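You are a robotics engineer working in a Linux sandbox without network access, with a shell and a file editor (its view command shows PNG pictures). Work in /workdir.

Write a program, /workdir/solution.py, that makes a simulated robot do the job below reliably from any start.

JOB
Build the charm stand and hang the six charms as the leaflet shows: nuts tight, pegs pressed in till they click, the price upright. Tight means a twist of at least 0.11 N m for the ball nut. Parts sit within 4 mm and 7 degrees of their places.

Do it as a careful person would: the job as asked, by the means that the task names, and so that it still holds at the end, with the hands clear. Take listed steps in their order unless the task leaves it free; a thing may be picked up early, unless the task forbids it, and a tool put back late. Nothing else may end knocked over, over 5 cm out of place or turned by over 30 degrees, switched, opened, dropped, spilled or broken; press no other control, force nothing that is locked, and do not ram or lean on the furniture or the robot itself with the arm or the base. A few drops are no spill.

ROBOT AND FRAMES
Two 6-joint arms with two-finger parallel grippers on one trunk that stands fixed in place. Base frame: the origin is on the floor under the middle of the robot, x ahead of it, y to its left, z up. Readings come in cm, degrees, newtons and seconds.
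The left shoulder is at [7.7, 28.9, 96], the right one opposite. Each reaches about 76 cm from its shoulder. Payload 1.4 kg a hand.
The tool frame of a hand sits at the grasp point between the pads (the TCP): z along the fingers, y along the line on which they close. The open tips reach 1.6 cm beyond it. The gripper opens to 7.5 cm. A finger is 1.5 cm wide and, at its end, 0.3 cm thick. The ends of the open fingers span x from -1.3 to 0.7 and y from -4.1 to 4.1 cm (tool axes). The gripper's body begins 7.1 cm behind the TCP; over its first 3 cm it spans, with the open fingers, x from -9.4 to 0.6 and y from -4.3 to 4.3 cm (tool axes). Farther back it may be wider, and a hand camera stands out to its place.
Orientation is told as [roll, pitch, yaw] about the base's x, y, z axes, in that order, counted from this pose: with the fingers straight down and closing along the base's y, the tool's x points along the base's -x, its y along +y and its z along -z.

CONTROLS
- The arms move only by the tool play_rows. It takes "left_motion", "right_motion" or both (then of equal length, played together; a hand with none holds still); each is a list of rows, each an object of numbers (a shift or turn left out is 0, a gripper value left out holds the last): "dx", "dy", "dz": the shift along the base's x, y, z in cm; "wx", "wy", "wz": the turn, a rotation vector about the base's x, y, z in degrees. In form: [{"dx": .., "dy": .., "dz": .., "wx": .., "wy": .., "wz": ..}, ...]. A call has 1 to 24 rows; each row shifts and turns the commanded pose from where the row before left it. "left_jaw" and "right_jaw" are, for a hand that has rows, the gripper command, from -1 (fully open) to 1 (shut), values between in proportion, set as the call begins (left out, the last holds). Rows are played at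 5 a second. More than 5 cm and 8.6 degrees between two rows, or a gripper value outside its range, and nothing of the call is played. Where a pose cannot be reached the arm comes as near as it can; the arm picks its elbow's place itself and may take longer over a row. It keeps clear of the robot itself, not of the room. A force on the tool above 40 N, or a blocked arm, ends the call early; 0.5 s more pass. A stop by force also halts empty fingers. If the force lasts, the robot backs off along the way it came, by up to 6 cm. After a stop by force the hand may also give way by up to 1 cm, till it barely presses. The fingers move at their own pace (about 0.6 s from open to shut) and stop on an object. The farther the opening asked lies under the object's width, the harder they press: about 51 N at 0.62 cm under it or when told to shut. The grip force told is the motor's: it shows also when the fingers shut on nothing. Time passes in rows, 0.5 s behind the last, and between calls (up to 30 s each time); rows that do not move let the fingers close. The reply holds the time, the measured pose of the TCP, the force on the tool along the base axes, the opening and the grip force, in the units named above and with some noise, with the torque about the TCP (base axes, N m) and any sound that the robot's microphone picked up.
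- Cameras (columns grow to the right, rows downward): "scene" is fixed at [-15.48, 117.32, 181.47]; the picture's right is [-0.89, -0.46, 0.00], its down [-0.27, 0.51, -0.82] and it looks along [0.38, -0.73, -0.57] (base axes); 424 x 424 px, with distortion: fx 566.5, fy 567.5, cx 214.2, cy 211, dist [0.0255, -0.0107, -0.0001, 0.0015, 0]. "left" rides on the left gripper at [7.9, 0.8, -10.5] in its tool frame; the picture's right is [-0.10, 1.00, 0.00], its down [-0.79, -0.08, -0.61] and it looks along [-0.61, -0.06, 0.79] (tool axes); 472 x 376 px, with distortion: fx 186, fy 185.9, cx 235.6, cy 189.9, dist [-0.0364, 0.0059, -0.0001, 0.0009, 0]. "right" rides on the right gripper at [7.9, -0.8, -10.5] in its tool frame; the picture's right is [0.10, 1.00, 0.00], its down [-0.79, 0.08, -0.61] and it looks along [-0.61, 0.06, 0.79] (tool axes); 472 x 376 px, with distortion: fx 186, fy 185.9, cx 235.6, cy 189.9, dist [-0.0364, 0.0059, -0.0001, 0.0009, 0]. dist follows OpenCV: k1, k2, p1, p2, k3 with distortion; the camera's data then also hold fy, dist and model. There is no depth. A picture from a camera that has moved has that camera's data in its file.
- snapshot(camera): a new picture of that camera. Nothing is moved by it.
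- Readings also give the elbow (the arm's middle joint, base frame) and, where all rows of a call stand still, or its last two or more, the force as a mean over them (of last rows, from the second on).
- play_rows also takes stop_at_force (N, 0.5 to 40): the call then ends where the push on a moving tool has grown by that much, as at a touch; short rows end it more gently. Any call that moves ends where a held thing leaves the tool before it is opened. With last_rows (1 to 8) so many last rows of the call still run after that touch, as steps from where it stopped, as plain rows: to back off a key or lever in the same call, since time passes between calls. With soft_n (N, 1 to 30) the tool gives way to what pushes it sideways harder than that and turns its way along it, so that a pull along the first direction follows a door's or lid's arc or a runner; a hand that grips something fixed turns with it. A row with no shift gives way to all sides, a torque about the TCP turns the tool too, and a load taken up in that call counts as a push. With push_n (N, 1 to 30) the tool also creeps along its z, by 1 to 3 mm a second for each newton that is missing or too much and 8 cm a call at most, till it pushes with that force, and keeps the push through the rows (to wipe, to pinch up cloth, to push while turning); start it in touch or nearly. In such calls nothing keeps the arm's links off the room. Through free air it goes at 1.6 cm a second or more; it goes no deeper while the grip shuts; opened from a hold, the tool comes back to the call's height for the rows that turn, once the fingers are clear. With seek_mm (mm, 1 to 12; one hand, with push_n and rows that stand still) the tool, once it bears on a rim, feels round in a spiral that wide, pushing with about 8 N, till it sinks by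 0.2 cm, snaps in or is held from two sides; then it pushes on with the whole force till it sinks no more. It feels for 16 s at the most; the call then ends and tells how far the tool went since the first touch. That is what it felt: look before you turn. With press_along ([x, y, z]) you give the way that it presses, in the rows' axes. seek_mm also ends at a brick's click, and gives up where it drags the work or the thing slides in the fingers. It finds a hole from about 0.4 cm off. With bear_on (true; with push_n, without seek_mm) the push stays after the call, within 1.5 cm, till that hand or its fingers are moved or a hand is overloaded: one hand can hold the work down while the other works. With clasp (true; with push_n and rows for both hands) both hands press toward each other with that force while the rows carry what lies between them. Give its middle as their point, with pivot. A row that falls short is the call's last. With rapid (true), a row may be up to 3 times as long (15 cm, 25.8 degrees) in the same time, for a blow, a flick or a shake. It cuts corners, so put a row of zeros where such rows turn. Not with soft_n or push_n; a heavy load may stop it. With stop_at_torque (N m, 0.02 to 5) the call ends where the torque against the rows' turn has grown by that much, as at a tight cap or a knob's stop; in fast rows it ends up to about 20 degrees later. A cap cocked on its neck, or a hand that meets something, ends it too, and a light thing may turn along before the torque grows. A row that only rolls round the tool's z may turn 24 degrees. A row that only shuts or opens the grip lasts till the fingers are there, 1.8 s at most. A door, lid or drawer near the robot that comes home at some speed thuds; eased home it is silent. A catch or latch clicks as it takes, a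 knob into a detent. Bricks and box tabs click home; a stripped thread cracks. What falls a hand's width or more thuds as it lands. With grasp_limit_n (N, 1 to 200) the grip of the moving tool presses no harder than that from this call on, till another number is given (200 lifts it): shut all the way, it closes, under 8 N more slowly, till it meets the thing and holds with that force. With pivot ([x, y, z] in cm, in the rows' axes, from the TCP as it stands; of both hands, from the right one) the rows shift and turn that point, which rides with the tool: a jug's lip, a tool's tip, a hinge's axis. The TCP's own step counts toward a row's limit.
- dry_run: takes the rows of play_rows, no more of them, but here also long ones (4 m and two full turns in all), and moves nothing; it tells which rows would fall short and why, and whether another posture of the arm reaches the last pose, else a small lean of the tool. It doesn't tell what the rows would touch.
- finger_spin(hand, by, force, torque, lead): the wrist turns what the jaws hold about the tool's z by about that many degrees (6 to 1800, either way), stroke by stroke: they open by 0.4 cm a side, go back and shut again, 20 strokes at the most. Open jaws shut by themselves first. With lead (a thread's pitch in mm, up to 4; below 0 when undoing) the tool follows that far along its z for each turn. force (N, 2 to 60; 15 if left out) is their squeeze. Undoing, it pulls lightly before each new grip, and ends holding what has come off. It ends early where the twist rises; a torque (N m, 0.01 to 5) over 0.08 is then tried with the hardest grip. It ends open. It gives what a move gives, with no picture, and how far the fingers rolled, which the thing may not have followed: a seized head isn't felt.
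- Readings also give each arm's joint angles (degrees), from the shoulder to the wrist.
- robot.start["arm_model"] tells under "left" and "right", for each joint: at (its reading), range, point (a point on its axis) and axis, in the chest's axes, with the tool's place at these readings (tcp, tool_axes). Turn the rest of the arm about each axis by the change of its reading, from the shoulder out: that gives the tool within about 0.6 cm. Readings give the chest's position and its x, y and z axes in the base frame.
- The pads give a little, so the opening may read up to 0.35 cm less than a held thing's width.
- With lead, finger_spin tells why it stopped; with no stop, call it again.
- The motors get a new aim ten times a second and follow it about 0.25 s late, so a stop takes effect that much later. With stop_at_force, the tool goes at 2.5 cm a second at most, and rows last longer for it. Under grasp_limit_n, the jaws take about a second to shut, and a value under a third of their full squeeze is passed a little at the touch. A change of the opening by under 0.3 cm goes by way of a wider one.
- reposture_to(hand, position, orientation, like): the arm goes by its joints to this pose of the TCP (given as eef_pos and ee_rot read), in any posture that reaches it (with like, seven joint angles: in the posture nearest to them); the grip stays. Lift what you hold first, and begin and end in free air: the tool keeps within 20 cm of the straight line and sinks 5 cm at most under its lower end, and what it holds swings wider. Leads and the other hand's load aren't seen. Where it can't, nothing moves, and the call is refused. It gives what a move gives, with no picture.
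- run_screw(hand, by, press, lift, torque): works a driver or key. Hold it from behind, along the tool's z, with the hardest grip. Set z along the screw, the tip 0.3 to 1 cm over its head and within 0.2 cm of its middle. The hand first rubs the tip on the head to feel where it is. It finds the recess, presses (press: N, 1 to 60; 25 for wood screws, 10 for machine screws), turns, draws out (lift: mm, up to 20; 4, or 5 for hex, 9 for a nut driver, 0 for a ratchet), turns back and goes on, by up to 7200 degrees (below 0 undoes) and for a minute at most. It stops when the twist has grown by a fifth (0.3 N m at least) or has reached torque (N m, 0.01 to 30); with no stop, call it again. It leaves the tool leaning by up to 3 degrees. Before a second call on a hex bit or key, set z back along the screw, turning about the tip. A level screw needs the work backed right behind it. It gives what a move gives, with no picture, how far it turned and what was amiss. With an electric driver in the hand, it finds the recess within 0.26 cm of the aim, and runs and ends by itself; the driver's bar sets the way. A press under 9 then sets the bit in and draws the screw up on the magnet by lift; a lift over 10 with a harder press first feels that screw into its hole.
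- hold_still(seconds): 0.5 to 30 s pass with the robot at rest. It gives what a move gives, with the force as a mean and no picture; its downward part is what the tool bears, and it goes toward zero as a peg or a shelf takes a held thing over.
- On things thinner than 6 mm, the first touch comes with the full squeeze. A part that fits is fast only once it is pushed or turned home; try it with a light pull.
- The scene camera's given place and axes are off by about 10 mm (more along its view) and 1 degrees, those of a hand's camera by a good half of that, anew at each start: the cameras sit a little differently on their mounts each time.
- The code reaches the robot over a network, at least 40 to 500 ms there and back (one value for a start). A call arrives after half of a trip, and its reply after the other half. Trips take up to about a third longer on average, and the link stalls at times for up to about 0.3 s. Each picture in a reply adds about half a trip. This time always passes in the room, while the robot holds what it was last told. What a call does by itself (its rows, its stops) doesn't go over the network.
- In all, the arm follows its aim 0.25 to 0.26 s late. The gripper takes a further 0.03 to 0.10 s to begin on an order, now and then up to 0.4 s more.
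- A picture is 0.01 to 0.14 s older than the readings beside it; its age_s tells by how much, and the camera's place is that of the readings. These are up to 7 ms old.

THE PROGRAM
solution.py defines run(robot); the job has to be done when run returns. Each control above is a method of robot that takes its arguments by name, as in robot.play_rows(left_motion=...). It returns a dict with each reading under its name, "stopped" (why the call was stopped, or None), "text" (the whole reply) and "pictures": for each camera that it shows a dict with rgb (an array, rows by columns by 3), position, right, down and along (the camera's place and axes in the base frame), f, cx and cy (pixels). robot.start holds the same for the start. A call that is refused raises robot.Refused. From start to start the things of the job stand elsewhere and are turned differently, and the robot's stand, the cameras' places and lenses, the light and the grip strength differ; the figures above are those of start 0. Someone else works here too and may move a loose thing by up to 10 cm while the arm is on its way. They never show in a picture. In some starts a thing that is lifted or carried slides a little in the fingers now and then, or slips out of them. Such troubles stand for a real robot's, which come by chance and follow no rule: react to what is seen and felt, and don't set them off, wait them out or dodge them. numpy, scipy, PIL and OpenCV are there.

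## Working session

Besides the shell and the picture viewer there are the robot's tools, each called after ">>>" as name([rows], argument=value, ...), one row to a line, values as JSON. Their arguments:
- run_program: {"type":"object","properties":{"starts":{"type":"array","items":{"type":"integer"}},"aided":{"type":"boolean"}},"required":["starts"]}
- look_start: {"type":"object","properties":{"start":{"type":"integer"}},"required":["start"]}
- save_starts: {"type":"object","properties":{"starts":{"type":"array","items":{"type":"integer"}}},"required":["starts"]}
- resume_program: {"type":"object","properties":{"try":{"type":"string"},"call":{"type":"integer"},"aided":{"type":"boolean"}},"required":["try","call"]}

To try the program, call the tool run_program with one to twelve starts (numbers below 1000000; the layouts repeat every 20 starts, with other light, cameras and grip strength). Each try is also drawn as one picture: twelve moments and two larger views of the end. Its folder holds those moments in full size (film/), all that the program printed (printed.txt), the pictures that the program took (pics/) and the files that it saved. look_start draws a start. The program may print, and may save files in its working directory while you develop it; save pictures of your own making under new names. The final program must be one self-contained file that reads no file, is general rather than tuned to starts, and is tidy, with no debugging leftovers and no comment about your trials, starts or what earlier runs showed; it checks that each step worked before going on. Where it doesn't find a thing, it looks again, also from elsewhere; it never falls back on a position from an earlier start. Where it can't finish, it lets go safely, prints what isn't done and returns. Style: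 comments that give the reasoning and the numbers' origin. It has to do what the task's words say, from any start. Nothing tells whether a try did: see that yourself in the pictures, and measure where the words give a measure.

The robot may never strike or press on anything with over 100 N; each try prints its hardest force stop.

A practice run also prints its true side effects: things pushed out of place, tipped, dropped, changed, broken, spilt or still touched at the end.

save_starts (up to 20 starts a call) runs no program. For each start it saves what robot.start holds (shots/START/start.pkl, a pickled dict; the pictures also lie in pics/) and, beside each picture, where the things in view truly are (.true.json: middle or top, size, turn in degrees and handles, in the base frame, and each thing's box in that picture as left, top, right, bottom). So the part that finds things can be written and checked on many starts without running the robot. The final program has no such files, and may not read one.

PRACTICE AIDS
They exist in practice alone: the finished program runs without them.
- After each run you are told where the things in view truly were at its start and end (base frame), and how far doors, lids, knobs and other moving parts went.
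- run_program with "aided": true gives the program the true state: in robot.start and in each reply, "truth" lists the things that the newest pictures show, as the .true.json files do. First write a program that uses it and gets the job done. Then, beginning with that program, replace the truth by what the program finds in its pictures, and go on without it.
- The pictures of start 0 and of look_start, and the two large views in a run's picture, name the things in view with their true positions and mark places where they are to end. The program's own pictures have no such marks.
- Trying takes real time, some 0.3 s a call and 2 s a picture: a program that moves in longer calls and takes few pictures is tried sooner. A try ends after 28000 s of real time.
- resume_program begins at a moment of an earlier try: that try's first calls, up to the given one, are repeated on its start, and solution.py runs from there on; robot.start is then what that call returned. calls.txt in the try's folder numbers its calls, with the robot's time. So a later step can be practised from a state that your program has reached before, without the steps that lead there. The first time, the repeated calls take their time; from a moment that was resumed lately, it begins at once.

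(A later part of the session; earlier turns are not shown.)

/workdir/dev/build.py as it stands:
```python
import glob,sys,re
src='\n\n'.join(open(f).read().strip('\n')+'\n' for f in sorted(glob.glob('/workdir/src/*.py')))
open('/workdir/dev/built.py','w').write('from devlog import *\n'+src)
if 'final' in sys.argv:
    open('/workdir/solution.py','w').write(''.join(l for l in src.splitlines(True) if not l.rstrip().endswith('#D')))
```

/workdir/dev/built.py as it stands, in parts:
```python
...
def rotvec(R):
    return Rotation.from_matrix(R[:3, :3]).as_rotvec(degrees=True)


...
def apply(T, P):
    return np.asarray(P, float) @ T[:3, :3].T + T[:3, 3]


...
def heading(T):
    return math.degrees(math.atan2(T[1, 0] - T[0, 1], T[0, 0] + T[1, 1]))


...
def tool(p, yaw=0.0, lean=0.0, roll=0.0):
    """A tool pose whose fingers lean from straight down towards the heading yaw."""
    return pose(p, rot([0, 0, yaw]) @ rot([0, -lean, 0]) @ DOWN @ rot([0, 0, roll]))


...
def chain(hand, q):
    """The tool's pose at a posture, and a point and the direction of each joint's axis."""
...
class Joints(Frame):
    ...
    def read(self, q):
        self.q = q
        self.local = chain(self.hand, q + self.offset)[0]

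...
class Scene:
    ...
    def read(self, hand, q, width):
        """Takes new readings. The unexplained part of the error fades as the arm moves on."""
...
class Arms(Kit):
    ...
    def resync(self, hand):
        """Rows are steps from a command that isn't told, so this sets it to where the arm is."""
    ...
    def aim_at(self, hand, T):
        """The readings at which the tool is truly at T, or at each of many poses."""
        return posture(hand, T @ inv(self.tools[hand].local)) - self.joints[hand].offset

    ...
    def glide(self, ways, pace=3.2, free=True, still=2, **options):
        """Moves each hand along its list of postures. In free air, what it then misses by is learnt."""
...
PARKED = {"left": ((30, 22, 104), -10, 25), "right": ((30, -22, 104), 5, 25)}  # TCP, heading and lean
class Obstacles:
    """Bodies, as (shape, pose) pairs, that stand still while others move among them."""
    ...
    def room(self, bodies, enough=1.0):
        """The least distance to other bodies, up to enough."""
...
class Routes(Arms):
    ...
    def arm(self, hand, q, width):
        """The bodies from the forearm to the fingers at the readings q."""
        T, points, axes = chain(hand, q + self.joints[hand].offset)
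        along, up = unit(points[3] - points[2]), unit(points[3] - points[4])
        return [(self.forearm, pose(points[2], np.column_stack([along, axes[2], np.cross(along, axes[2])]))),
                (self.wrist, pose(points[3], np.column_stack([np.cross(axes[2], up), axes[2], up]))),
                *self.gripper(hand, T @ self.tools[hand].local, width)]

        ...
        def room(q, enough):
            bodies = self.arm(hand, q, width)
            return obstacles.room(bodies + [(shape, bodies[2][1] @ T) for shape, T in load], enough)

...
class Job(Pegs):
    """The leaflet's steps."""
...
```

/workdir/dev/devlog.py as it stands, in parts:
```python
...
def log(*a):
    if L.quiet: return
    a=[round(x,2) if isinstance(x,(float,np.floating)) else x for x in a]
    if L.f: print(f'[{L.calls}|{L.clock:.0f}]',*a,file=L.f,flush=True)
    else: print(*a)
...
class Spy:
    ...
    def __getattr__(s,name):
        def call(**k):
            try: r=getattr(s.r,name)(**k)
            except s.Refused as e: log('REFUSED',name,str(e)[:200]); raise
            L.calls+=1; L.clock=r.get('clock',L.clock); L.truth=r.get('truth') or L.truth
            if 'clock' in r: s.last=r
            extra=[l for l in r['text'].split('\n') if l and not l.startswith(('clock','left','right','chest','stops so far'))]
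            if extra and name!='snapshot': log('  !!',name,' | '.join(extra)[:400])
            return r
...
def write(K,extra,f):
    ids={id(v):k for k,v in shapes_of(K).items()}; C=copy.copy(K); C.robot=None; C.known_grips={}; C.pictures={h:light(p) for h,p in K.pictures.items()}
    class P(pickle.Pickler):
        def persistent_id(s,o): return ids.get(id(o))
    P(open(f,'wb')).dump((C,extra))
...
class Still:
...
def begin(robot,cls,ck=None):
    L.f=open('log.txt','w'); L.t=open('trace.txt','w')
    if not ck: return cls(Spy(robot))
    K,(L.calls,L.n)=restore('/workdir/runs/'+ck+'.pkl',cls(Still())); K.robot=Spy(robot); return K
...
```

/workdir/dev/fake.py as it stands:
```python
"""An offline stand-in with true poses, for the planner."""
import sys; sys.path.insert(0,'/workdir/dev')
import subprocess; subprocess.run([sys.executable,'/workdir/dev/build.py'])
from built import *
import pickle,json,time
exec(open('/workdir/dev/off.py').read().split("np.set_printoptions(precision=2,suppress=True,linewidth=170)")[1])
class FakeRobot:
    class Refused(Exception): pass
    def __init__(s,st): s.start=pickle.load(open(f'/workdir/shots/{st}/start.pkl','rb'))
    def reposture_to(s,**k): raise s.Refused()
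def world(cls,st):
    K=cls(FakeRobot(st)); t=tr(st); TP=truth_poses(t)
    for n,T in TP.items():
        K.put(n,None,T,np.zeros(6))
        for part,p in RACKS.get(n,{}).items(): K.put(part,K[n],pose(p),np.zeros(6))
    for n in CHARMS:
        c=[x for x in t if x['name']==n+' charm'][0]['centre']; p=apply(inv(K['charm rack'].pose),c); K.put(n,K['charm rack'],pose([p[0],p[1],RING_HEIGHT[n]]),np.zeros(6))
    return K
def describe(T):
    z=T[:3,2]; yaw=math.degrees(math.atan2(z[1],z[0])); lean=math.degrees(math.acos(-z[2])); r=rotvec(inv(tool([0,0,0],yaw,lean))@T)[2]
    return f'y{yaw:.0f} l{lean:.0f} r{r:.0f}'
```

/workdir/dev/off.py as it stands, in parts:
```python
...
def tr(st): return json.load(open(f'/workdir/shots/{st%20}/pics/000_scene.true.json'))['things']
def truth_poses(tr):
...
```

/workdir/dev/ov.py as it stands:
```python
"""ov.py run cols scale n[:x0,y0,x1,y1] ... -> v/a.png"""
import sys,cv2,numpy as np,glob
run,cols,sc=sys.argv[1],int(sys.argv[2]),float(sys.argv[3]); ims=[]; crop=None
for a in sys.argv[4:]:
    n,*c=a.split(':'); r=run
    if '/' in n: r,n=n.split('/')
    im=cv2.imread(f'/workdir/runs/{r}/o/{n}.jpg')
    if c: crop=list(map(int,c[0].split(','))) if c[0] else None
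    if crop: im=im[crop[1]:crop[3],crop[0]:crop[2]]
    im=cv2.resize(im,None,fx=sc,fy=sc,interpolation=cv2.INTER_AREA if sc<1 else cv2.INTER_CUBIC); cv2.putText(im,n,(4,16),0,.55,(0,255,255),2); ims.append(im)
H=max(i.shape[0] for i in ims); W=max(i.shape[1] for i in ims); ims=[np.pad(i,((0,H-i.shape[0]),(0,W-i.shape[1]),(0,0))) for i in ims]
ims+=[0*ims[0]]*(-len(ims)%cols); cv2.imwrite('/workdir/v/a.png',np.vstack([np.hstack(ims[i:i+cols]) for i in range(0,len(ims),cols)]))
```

```bash
cd /workdir && python3 - <<'EOF'
s=open('dev/devlog.py').read()
s=s.replace("not l.startswith(('clock','left','right','chest','stops so far'))","not l.startswith(('clock','left_','right_','chest','stops so far'))")
open('dev/devlog.py','w').write(s)
EOF
cat > solution.py <<'EOF'
import sys; sys.path.insert(0,'/workdir/dev')
from built import *
def rows(K,hand,way):
    out=[];A=chain(hand,K.command[hand])[0]
    for q in way:
        B=chain(hand,q)[0]; s=np.concatenate([B[:3,3]-A[:3,3],rotvec(B[:3,:3]@A[:3,:3].T)]); out.append(dict(zip(("dx","dy","dz","wx","wy","wz"),s.tolist()))); A=B
    return out
@guarded
def run(robot):
    K=begin(robot,Job)
    log([ (j['at'],j['range']) for j in robot.start['arm_model']['right']['joints']] if 'joints' in robot.start['arm_model']['right'] else robot.start['arm_model']['right'])
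    K.glide({'left':[np.array([23.,-17,106,60,95,7])],'right':[K.aim_at('right',tool(*PARKED['right']))]})
    a=np.array([67.,44,98,7,126,42])-[0,6,0,0,0,0]; b=np.array([67,64.5,60.3,24,127.6,42.4])-[0,6,0,0,0,0]
    K.glide({'right':[np.array([45.,30,115,7,126,42]),a]})
    log(robot.dry_run(right_motion=rows(K,'right',[a+(b-a)*s for s in np.linspace(0,1,11)[1:]]))['text'])
    K.glide({'right':[b]})
    log(K.robot.last['text']); log({k:v for k,v in K.robot.last.items() if k not in('text','pictures','truth')})
    K.glide({'right':[a]})
    K.glide({'right':[np.array([45.,30,115,7,126,42])]})
    K.resync('right')
    K.glide({'right':[np.array([30.,10,115,27,106,22])]})
EOF
```

```text
(no output)
```

>>> run_program(starts=[7], aided=true)

```text
start 7: the program ran to its end; ended at 16 s after 10 calls; force stops 0; side effects: none; picture: runs/032_start7/film.png
truly, at the start (base frame, cm): stand plinth middle [59.4, -3.0, 74.9], turned -99.0 degrees; stand post middle [61.7, 28.0, 83.5], turned -82.0 degrees; stand post middle [62.7, 21.1, 83.5], turned -82.0 degrees; peg rail middle [35.7, -9.3, 75.2], turned -83.0 degrees; star charm middle [51.5, -38.6, 77.8], turned -110.0 degrees; flower charm middle [44.9, -30.3, 77.9], turned -110.0 degrees; cloud charm middle [59.9, -41.6, 77.5], turned -110.0 degrees; butterfly charm middle [53.3, -33.3, 77.8], turned -110.0 degrees; tree charm middle [43.0, -35.6, 77.8], turned -110.0 degrees; house charm middle [61.8, -36.3, 77.8], turned -110.0 degrees; header sign middle [53.8, 23.4, 77.9], turned -82.0 degrees; price board middle [45.9, 22.2, 77.7], turned -82.0 degrees; ball nut middle [39.2, 22.3, 75.2], turned 5.0 degrees; ball nut middle [36.6, 31.7, 75.2], turned 99.0 degrees; charm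 peg middle [43.7, 3.9, 75.8], turned -86.0 degrees; charm peg middle [44.0, -0.2, 75.8], turned -86.0 degrees
truly, at the end (base frame, cm): stand plinth middle [59.4, -3.0, 74.9], turned -99.0 degrees; stand post middle [61.7, 28.0, 83.5], turned -82.0 degrees; stand post middle [62.7, 21.1, 83.5], turned -82.0 degrees; peg rail middle [35.7, -9.3, 75.2], turned -83.0 degrees; star charm middle [51.5, -38.6, 77.8], turned -110.0 degrees; flower charm middle [44.9, -30.3, 77.9], turned -110.0 degrees; cloud charm middle [59.9, -41.6, 77.5], turned -110.0 degrees; butterfly charm middle [53.3, -33.3, 77.8], turned -110.0 degrees; tree charm middle [43.0, -35.6, 77.8], turned -110.0 degrees; house charm middle [61.8, -36.3, 77.8], turned -110.0 degrees; header sign middle [53.8, 23.4, 77.9], turned -82.0 degrees; price board middle [45.9, 22.2, 77.7], turned -82.0 degrees; ball nut middle [39.2, 22.3, 75.2], turned 5.0 degrees; ball nut middle [36.6, 31.7, 75.2], turned 99.0 degrees; charm peg middle [43.7, 3.9, 75.8], turned -86.0 degrees; charm peg middle [44.0, -0.2, 75.8], turned -86.0 degrees
```

```bash
cd /workdir && cut -c1-900 runs/032_start7/log.txt | grep -v "^left_\|^chest" | head -40; cut -c1-170 runs/032_start7/trace.txt
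```

```text
[2|2] {'at': [13.75, 9.91, 0.0, 92.48, 77.37, 89.57, 13.47], 'range': [[-148.0, 173.0], [-88.0, 118.0], [0.0, 0.0], [2.0, 175.0], [-88.0, 88.0], [2.0, 178.0], [-118.0, 118.0]], 'point': [[6.0, -30.0, -4.09], [7.94, -29.52, 0.0], [7.94, -29.52, 0.0], [12.35, -28.44, 26.01], [36.85, -22.45, 26.61], [40.72, -21.51, 19.23], [36.89, -22.42, 15.68]], 'axis': [[0.0, 0.0, 1.0], [-0.2376, 0.9714, 0.0], [0.0, 0.0, 0.0], [-0.2376, 0.9714, 0.0], [-0.2376, 0.9714, 0.0], [-0.9714, -0.2376, -0.0041], [0.0022, 0.0082, -1.0]], 'slides': [False, False, False, False, False, False, False], 'tcp': [32.52, -22.33, 2.57], 'tool_axes': [[-1.0, -0.0049, -0.0022], [-0.0049, 1.0, 0.0082], [0.0022, 0.0082, -1.0]]}
[3|5]   !! play_rows left joints allow a turn about the tool's z of: [130.0, -120.0] | right joints allow a turn about the tool's z of: [110.0, -140.0]
[4|10]   !! play_rows right joints allow a turn about the tool's z of: [70.0, -160.0]
[4|10] every row is in reach
[5|12]   !! play_rows right joints allow a turn about the tool's z of: [70.0, -160.0]
[5|12] clock: 11.8
right_eef_pos: [36.73, 21.79, 83.09]
right_ee_rot: [4.2, -50.3, 9.4]
right_contact_force: [-1.2, -3.8, -0.3]
right_mean force: [-1.4, -3.29, -0.01]
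right_moment: [0.06, 0.01, 0.04]
right_gripper_width: 7.49
right_finger_force: 0.1
right_joint angles: [66.7, 58.7, 0.0, 60.5, 24.0, 127.3, 42.4]
right_elbow: [15.69, -7.51, 109.7]
right joints allow a turn about the tool's z of: [70.0, -160.0]
[5|12] {'stopped': None, 'clock': 11.8, 'left_eef_pos': [31.33, 20.37, 104.75], 'left_ee_rot': [0.9, -30.9, -14.6], 'left_contact_force': [1.1, -0.9, 1.0], 'left_mean force': [1.04, -0.62, 1.07], 'left_moment': [0.01, 0.03, 0.01], 'left_gripper_width': 7.49, 'left_finger_force': 0.2, 'left_joint angles': [22.8, -17.1, 0.0, 106.1, 60.4, 95.1, 7.1], 'left_elbow': [0.71, 32.21, 121.22], 'right_eef_pos': [36.73, 21.79, 83.09], 'right_ee_rot': [4.2, -50.3, 9.4], 'right_contact_force': [-1.2, -3.8, -0.3], 'right_mean force': [-1.4, -3.29, -0.01], 'right_moment': [0.06, 0.01, 0.04], 'right_gripper_width': 7.49, 'right_finger_force': 0.1, 'right_joint angles': [66.7, 58.7, 0.0, 60.5, 24.0, 127.3, 42.4], 'right_elbow': [15.69, -7.51, 109.7], "right joints allow a turn about the tool's z of": [70.0, -160.0], 'chest position': [-0.01, -0.01, 95.99], 'chest axes': [[1.0, 0.0, 0.0], [0.0, 1.0, 0.0], 
[6|13]   !! play_rows right hand out of reach, approached as far as the arm can: row 3 (row 3: the arm would meet the other arm; short by 1.6 cm and 0.0 degrees) | right joints allow a turn about the tool's z of: [0.0, -160.0]
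[7|14]   !! play_rows right hand out of reach, approached as far as the arm can: row 1 (row 1: the arm would meet the other arm; short by 2.6 cm and 2.0 degrees) | right joints allow a turn about the tool's z of: [0.0, -160.0]
[9|16]   !! play_rows right hand out of reach, approached as far as the arm can: row 1 (row 1: the arm would meet the other arm; short by 1.9 cm and 1.0 degrees) | right joints allow a turn about the tool's z of: [0.0, -160.0]
[3|5] left 9 aim [ 31.49  20.18 104.84] miss [-0.2   0.04 -0.07] dq [ 0.03  0.04 -0.06  0.57 -0.02  0.24] q [ 23. -17. 106.  61.  95.   7.] w 7.49
[3|5] right 7 aim [ 30. -22. 104.] miss [-0.02 -0.03 -0.11] dq [0.04 0.08 0.15 0.   0.16 0.1 ] q [ 20. -16. 105.  66.  97.  14.] w 7.49
[4|10] right 19 aim [32.56 13.66 83.34] miss [-0.16  0.3   0.07] dq [ 0.23 -0.05  0.18 -0.73 -0.18  0.22] q [ 67.  38.  98.   6. 126.  42.] w 7.49
[5|12] right 5 aim [36.55 22.01 83.45] miss [-0.01 -0.08 -0.27] dq [-0.14  0.14  0.14  0.02 -0.44  0.06] q [ 67.  59.  60.  24. 127.  42.] w 7.49
[6|13] right 5 aim [32.56 13.66 83.34] miss [ 2.4   4.68 -0.12] dq [ -0.14  11.38 -20.53  10.06   0.96   0.17] q [ 67.  49.  77.  17. 127.  42.] w 7.49
[7|14] right 10 aim [40.84 -5.61 80.76] miss [-5.87 24.04  2.46] dq [ 21.86  19.35 -37.35   9.61   0.83   0.1 ] q [ 67.  49.  78.  17. 127.  42.] w 7.49
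[9|16] right 13 aim [ 40.14 -13.76  89.9 ] miss [-5.08 32.2  -6.69] dq [ 36.84  39.45 -37.42 -10.51  21.08  20.29] q [ 67.  49.  78.  16. 127.  42.] w 7.49
```

```bash
cd /workdir/dev && cat > t10.py <<'EOF'
from fake import *
K=Job(Still())
ql=np.array([22.8,-17.1,106.1,60.4,95.1,7.1])
for q in ([67,49,77,17,127,42],[67,47,82,15,127,42],[67,44,98,7,126,42],[67,47,93,9,126,42],[67,38,98,6,126,42]):
    q=np.array(q,float)
    A=K.arm('left',ql,7.5); B=K.arm('right',q,7.5)
    R=np.array([[Obstacles([a]).room([b],12) for b in B] for a in A]); print(q,R[2:,:2].ravel().round(1),chain('right',q)[1][2:5].round().tolist())
print(apply(A[2][1],[[8,0,-10.5],[0,0,0]]))
EOF
python3 t10.py
```

```text
[ 67.  49.  77.  17. 127.  42.] [ 3.1 -1.  11.8  1.5  1.8 -2. ] [[15.0, -10.0, 113.0], [24.0, 12.0, 104.0], [25.0, 16.0, 98.0]]
[ 67.  47.  82.  15. 127.  42.] [ 3.7  0.3 12.   2.7  2.8 -1.5] [[14.0, -10.0, 114.0], [23.0, 11.0, 103.0], [25.0, 15.0, 97.0]]
[ 67.  44.  98.   7. 126.  42.] [ 7.6  5.3 12.   6.9  7.   3.3] [[14.0, -11.0, 115.0], [22.0, 7.0, 99.0], [23.0, 10.0, 93.0]]
[ 67.  47.  93.   9. 126.  42.] [ 6.9  3.8 12.   6.2  5.5  2.2] [[14.0, -10.0, 114.0], [22.0, 8.0, 99.0], [24.0, 12.0, 93.0]]
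[ 67.  38.  98.   6. 126.  42.] [ 6.5  3.8 12.   6.9  5.4  1. ] [[13.0, -13.0, 117.0], [21.0, 6.0, 103.0], [23.0, 11.0, 98.0]]
[[ 19.43  23.29 109.65]
 [ 31.34  20.36 104.77]]
```

View /workdir/runs/032_start7/film/11_16s.png

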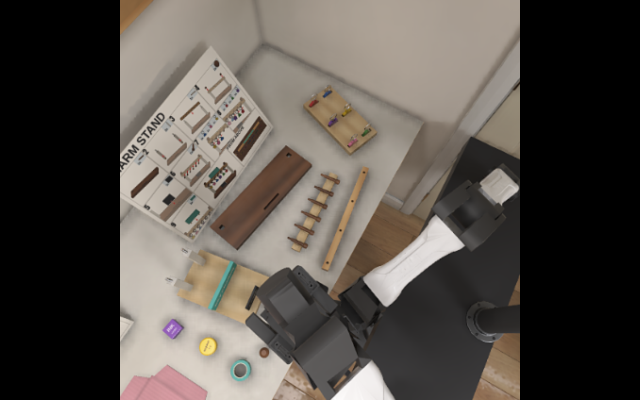

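```bash
cd /workdir && awk -F'[[|]' '$2>=130 && $2<=164' runs/030_start2/log.txt | grep -E "LOOK|PECK|lined" | cut -c1-170 | head; awk -F'[[|]' '$2>=140 && $2<=150' runs/030_start2/log.txt | grep -E " line " | cut -c1-100; n=$(awk -F'[[|]' '$2>=147 && $2<=149' runs/030_start2/log.txt | grep LOOK | awk '{print $3}' | tail -2); python3 dev/ov.py 030_start2 2 0.85 $n
```

```text
[130|182] LOOK 46 left rail:0.98/51
[132|185] LOOK 47 right rail:0.88/77
[134|187] LOOK 48 left rail:0.98/51
[135|187] LOOK 49 right rail:0.95/94
[145|198]   lined [ 0.02 -0.14  0.59  0.13  0.18  0.58] [0.08 0.06 0.06]
[147|199] LOOK 50 left rail:0.96/51
[148|199] LOOK 51 right rail:0.85/93
[149|200] PECK rail 0 [False False] [-0.02  0.03 -0.   -0.03  0.02  0.  ] [ 0.02 -0.08  0.13  0.05  0.22 -0.02] [(61.5, -4.5, 92.8, -91.0, 90)]
[159|211]   lined [-0.01 -0.18  0.65  0.01  0.12  0.38] [0.08 0.06 0.06]
[161|212] LOOK 52 left rail:0.98/50
[140|192]     line [ 0.01 -0.15  0.    0.12  0.18  0.  ] [0.1  0.09]
[141|194]     line [ 0.   -0.14  0.    0.13  0.18  0.  ] [0.1  0.09]
[142|195]     line [ 0.   -0.14  0.    0.13  0.18  0.  ] [0.1  0.09]
[143|196]     line [ 0.   -0.14  0.    0.13  0.18  0.  ] [0.1  0.09]
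[144|197]     line [ 0.   -0.14  0.    0.13  0.18  0.  ] [0.09 0.08]
[149|200]     line [ 0.03 -0.12  0.    0.16  0.19  0.  ] [-0.29 -0.54]
[150|201]     line [-0.04 -0.21  0.    0.07  0.1   0.  ] [ 0.11 -0.1 ]
```

View /workdir/v/a.png

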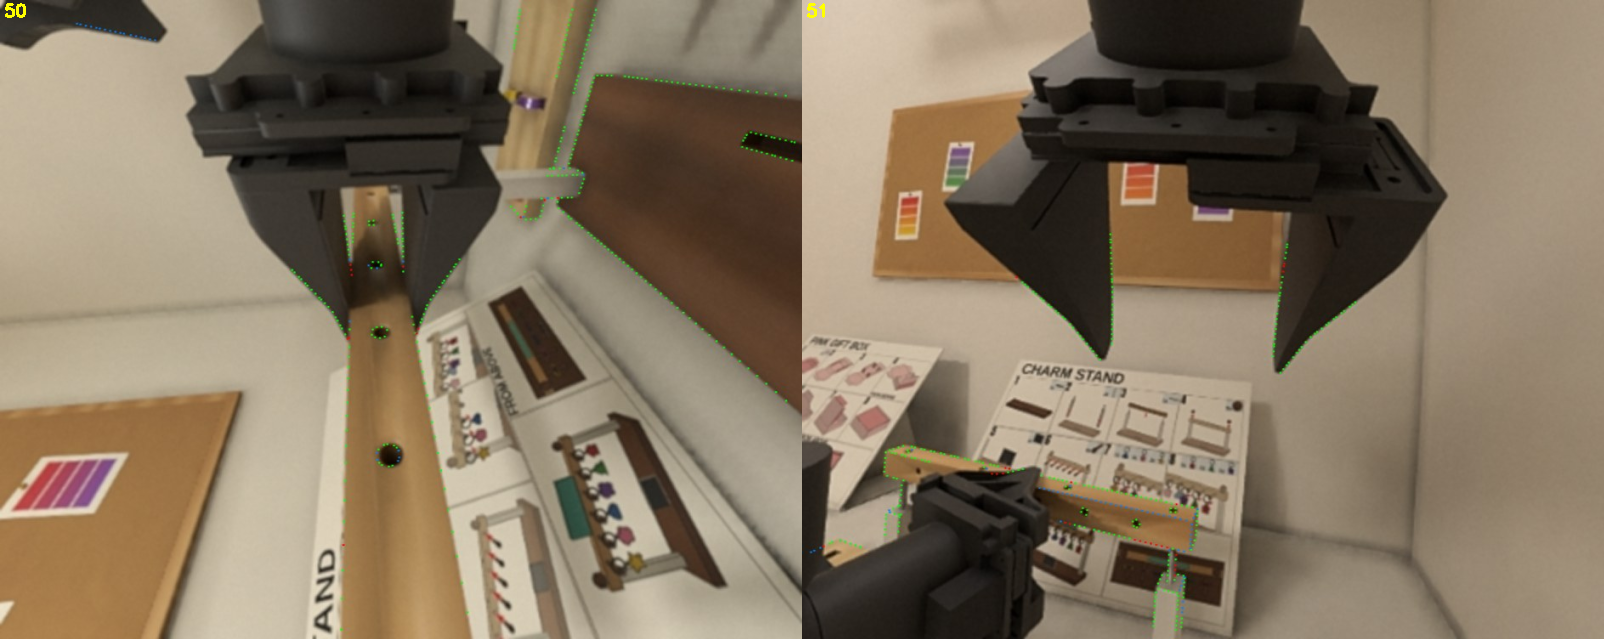

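```bash
cd /workdir && awk -F'[[|]' '$2>=1070 && $2<=1124' runs/030_start2/log.txt | grep -v "^ " | cut -c1-140 | grep -v CHECKP; n=$(awk -F'[[|]' '$2>=1088 && $2<=1096' runs/030_start2/log.txt | grep LOOK | awk '{print $3}' | tail -4); python3 dev/ov.py 030_start2 2 0.7 $n
```

```text
[1070|1589] LOOK 217 right pegrack:0.23/22 peg2:0.32/28 peg3:0.24/21 peg4:0.45/11 nut0:0.50/18 nut1:0.55/11
[1070|1589] PLACED price [-0.   -0.02 -0.  ] [ 0.22 -0.06 -0.46] [(52.4, 2.1, 77.1, -111.0, 0)] [(55.6, 0.9, 74.9, -112.0, 0)]
[1070|1589] DONE price 130 s
[1070|1589] STEP peg 1
[1070|1589]   peg plans [(np.float64(7.310789656187518), 'peg 0', 'left'), (np.float64(7.659889373130838), 'peg 5', 'right')]
[1070|1589] PLAN peg 0 left [-4.98  0.    0.67] [ 0.77  0.   -0.64] False
[1072|1594] LOOK 218 left pegrack:0.58/79 peg1:0.55/11 peg3:0.22/9 peg4:0.28/18 peg5:0.15/26
[1074|1596] LOOK 219 left pegrack:0.51/76 peg2:0.50/10 peg3:0.21/19 peg4:0.50/24 peg5:0.24/29 charmrack:0.56/36 cloud:0.50/6
[1075|1598]   at grip [ 0.03 -0.08 -0.  ] [ 0.13  0.13 -0.02]
[1076|1599]   clasp peg 0 left 1.22 of 1.4
[1078|1600] LOOK 220 left pegrack:0.60/77 peg0:1.00/8 peg2:0.09/11 peg3:0.07/14 peg4:0.24/21 peg5:0.11/35 cloud:0.50/6
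[1080|1604] LOOK 221 left peg0:0.43/7 house:0.50/10
[1082|1609]    surprise kit rack 5.14 11.8 16.02
[1082|1609]    surprise peg 0 -0.1 12.21 11.39
[1082|1609] LOOK 222 right peg0:0.75/53 rail:0.19/36 nut1:0.23/22
[1084|1611]    surprise kit rack 11.75 15.83 15.69
[1084|1611] LOOK 223 left peg0:0.56/9 nut1:0.57/7 star:0.29/7
[1085|1611]    surprise kit rack 11.24 19.47 5.36
[1085|1611] LOOK 224 right peg0:0.78/55 rail:0.17/36 nut1:0.32/28
[1085|1611]     line [-0.   -0.02 -0.51] [0.31]
[1086|1613]     line [0.01 0.02 0.02] [-0.09]
[1086|1613]   lined [-0.39  0.14  0.03] [0.06 0.2  0.06]
[1088|1614] LOOK 225 left peg0:0.70/10
[1089|1614] LOOK 226 right peg0:0.61/51 rail:0.17/46 nut1:0.39/28
[1092|1620]   !! play_rows stopped in row 6 (right hand): the arm was blocked (hand on something outside); the commanded pose is now the mea
[1095|1622] LOOK 227 left peg0:0.70/10 star:0.00/6
[1096|1622] LOOK 228 right peg0:0.62/60
[1100|1627] LOOK 229 left peg0:0.57/7 star:0.29/7
[1101|1627] LOOK 230 right peg0:0.66/59
[1101|1627] PECK peg 0 0 [False] [-0.01 -0.01  0.01] [-0.06 -0.04 -0.7 ] [(57.9, 0.0, 89.5, -111.0, 89), (57.6, 12.5, 88.8, -111.0, 88)]
[1101|1627]     line [ 0.04  0.14 -1.  ] [0.44]
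[1102|1629]     line [ 0.02  0.07 -0.1 ] [-0.07]
[1103|1630]     line [-0.04 -0.12  0.08] [-0.03]
[1104|1631]     line [-0.02 -0.04  0.02] [-0.07]
[1104|1631]   lined [-0.5   0.01  0.06] [0.06 0.09 0.06]
[1106|1633] LOOK 231 left peg0:0.50/8
[1107|1633] LOOK 232 right peg0:0.53/53
[1110|1639]   !! play_rows stopped in row 6 (right hand): the arm was blocked (hand on something outside); the commanded pose is now the mea
[1113|1641] LOOK 233 left peg0:0.62/8
[1114|1641] LOOK 234 right peg0:0.51/47
[1114|1641] PECK peg 0 1 [ True] [-0.08 -0.09  0.03] [ 0.58 -0.23 -0.15] [(58.1, 0.0, 89.5, -111.0, 89), (59.2, 11.9, 89.5, -110.0, 89)]
[1115|1644]   !! play_rows heard: snap | stopped in row 10 (right hand): the arm was blocked (hand on something outside); the commanded pose
[1117|1646]   pressed 14 heard: snap
[1123|1653] LOOK 235 left 
[1124|1653] LOOK 236 right 
[1124|1653] PLACED peg 0 [ 0.05 -0.02 -0.05] [-0.    0.23  0.1 ] [(57.8, 0.1, 89.5, -111.0, 90), (59.5, 11.8, 89.5, -110.0, 90)] [(55.7, 0.9
[1124|1653] DONE peg 1 124 s
[1124|1653] STEP peg 2
[1124|1653]   peg plans [(np.float64(5.552230941023139), 'peg 1', 'left'), (np.float64(4.055386436934504), 'peg 5', 'right')]
[1124|1653] PLAN peg 5 right [-4.98  0.    0.67] [ 0.77  0.   -0.64] False
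```

View /workdir/v/a.png

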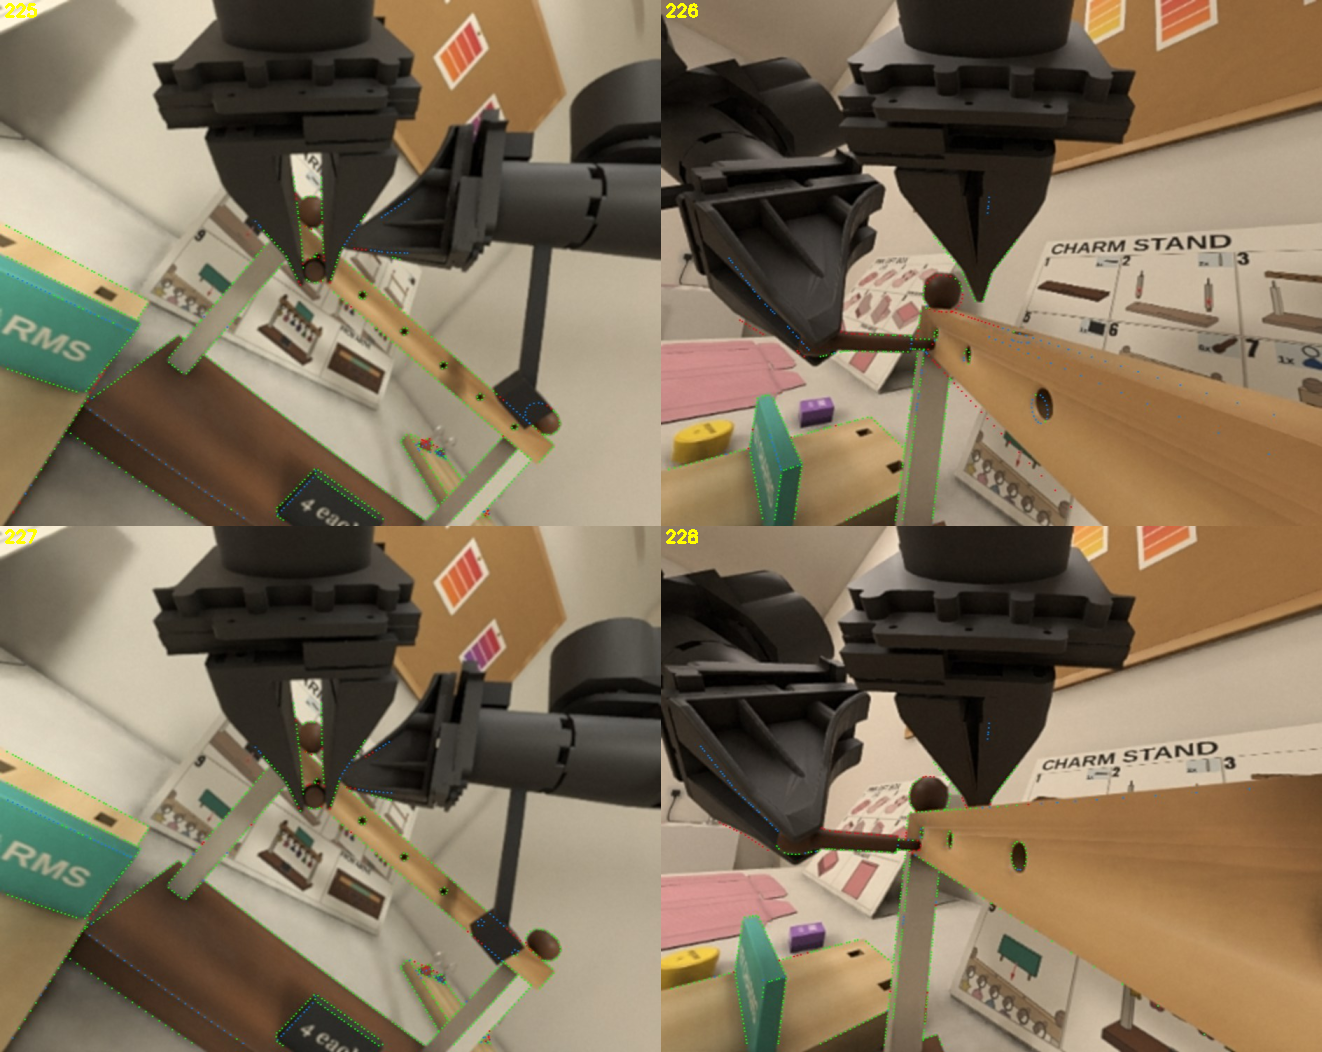

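```bash
cd /workdir && cp -r dev /tmp/dev0 && cd /tmp/dev0 && sed -i "s#/workdir/dev'#/tmp/dev0'#; /subprocess.run/d" fake.py && (nohup python3 t2.py 0 1 3 4 5 6 7 8 9 10 > /tmp/p0.txt 2>&1 &) ; (nohup python3 t2.py 11 12 13 14 15 16 17 18 19 > /tmp/p1.txt 2>&1 &) ; cd /workdir/dev; python3 - <<'EOF'
from fake import *
for st in range(20):
    TP=truth_poses(tr(st))
    print(st,' '.join(f"{n.replace(' ','')[:6]}({T[0,3]:.0f},{T[1,3]:.0f},{heading(T):.0f})" if 'nut' not in n else f"n({T[0,3]:.0f},{T[1,3]:.0f})" for n,T in TP.items()))
EOF
rm -rf /workdir/runs/030_start*/pics
```

```text
0 plinth(65,-7,1) rail(42,7,-1) n(40,28) n(55,30) kitrac(50,20,1) charmr(58,-32,-5) pegrac(48,-7,-7)
1 plinth(55,-4,0) rail(31,-2,-7) n(42,11) n(44,6) kitrac(38,22,-0) charmr(47,-30,11) pegrac(39,-8,-1)
2 plinth(59,-5,0) rail(37,-8,1) n(39,22) n(39,12) kitrac(50,24,-0) charmr(57,-32,0) pegrac(48,-4,-2)
3 plinth(63,1,9) rail(41,-13,0) n(48,16) n(42,27) kitrac(51,28,7) charmr(57,-30,23) pegrac(48,-6,2)
4 plinth(44,-39,-52) rail(25,-23,-44) n(52,2) n(46,-21) kitrac(51,-10,-42) charmr(24,-61,-46) pegrac(32,-26,-39)
5 plinth(57,-11,-172) rail(36,-16,-3) n(39,23) n(67,29) kitrac(45,14,6) charmr(56,-39,-6) pegrac(43,-7,6)
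6 plinth(56,-6,2) rail(29,-12,-1) n(35,31) n(46,8) kitrac(43,25,-21) charmr(49,-35,28) pegrac(38,-6,-5)
7 plinth(59,-3,-9) rail(36,-9,7) n(39,22) n(37,32) kitrac(46,22,8) charmr(52,-36,-20) pegrac(44,-7,4)
8 plinth(57,-1,-11) rail(34,-3,8) n(31,22) n(37,18) kitrac(44,25,11) charmr(52,-27,11) pegrac(42,2,-2)
9 plinth(61,3,-1) rail(37,-4,-1) n(51,17) n(33,36) kitrac(43,30,0) charmr(52,-28,1) pegrac(48,-6,18)
10 plinth(60,-16,-9) rail(33,-6,-4) n(58,20) n(46,20) kitrac(46,9,4) charmr(51,-40,-1) pegrac(44,-17,2)
11 plinth(63,-4,5) rail(38,-12,2) n(45,25) n(37,15) kitrac(59,26,-1) charmr(58,-30,-7) pegrac(49,4,-11)
12 plinth(62,-0,-3) rail(41,6,6) n(42,26) n(42,35) kitrac(51,25,-2) charmr(55,-27,7) pegrac(50,-4,0)
13 plinth(56,-10,-6) rail(31,-1,-3) n(38,7) n(34,23) kitrac(43,21,-4) charmr(49,-41,-21) pegrac(42,-10,14)
14 plinth(56,-5,1) rail(31,-1,-4) n(67,22) n(30,25) kitrac(39,23,-1) charmr(47,-36,6) pegrac(41,-12,17)
15 plinth(66,-15,4) rail(38,-6,4) n(46,-1) n(44,18) kitrac(52,10,6) charmr(52,-44,12) pegrac(53,-19,-8)
16 plinth(59,-0,0) rail(39,-2,-7) n(72,18) n(52,36) kitrac(47,24,-0) charmr(54,-29,22) pegrac(49,-1,-3)
17 plinth(54,-9,9) rail(32,-13,-6) n(31,7) n(31,16) kitrac(47,20,1) charmr(43,-38,-0) pegrac(41,-12,-5)
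18 plinth(65,-11,0) rail(40,-9,0) n(40,15) n(46,-1) kitrac(49,19,8) charmr(54,-38,-5) pegrac(53,-17,-7)
19 plinth(61,1,-2) rail(33,10,-3) n(40,20) n(38,32) kitrac(47,26,14) charmr(58,-29,-2) pegrac(43,4,13)
```

```bash
cd /workdir && ls shots/4/pics shots/5/pics | head -20; python3 - <<'EOF'
import cv2,numpy as np,glob
ims=[cv2.resize(cv2.imread(glob.glob(f'/workdir/shots/{s}/pics/*scene.png')[0]),None,fx=1.2,fy=1.2) for s in (4,5,11,12,15,14)]
cv2.imwrite('/workdir/v/a.png',np.vstack([np.hstack(ims[:3]),np.hstack(ims[3:])]))
EOF
```

```text
shots/4/pics:
000_left.json
000_left.png
000_left.true.json
000_right.json
000_right.png
000_right.true.json
000_scene.json
000_scene.png
000_scene.true.json

shots/5/pics:
000_left.json
000_left.png
000_left.true.json
000_right.json
000_right.png
000_right.true.json
000_scene.json
000_scene.png
```

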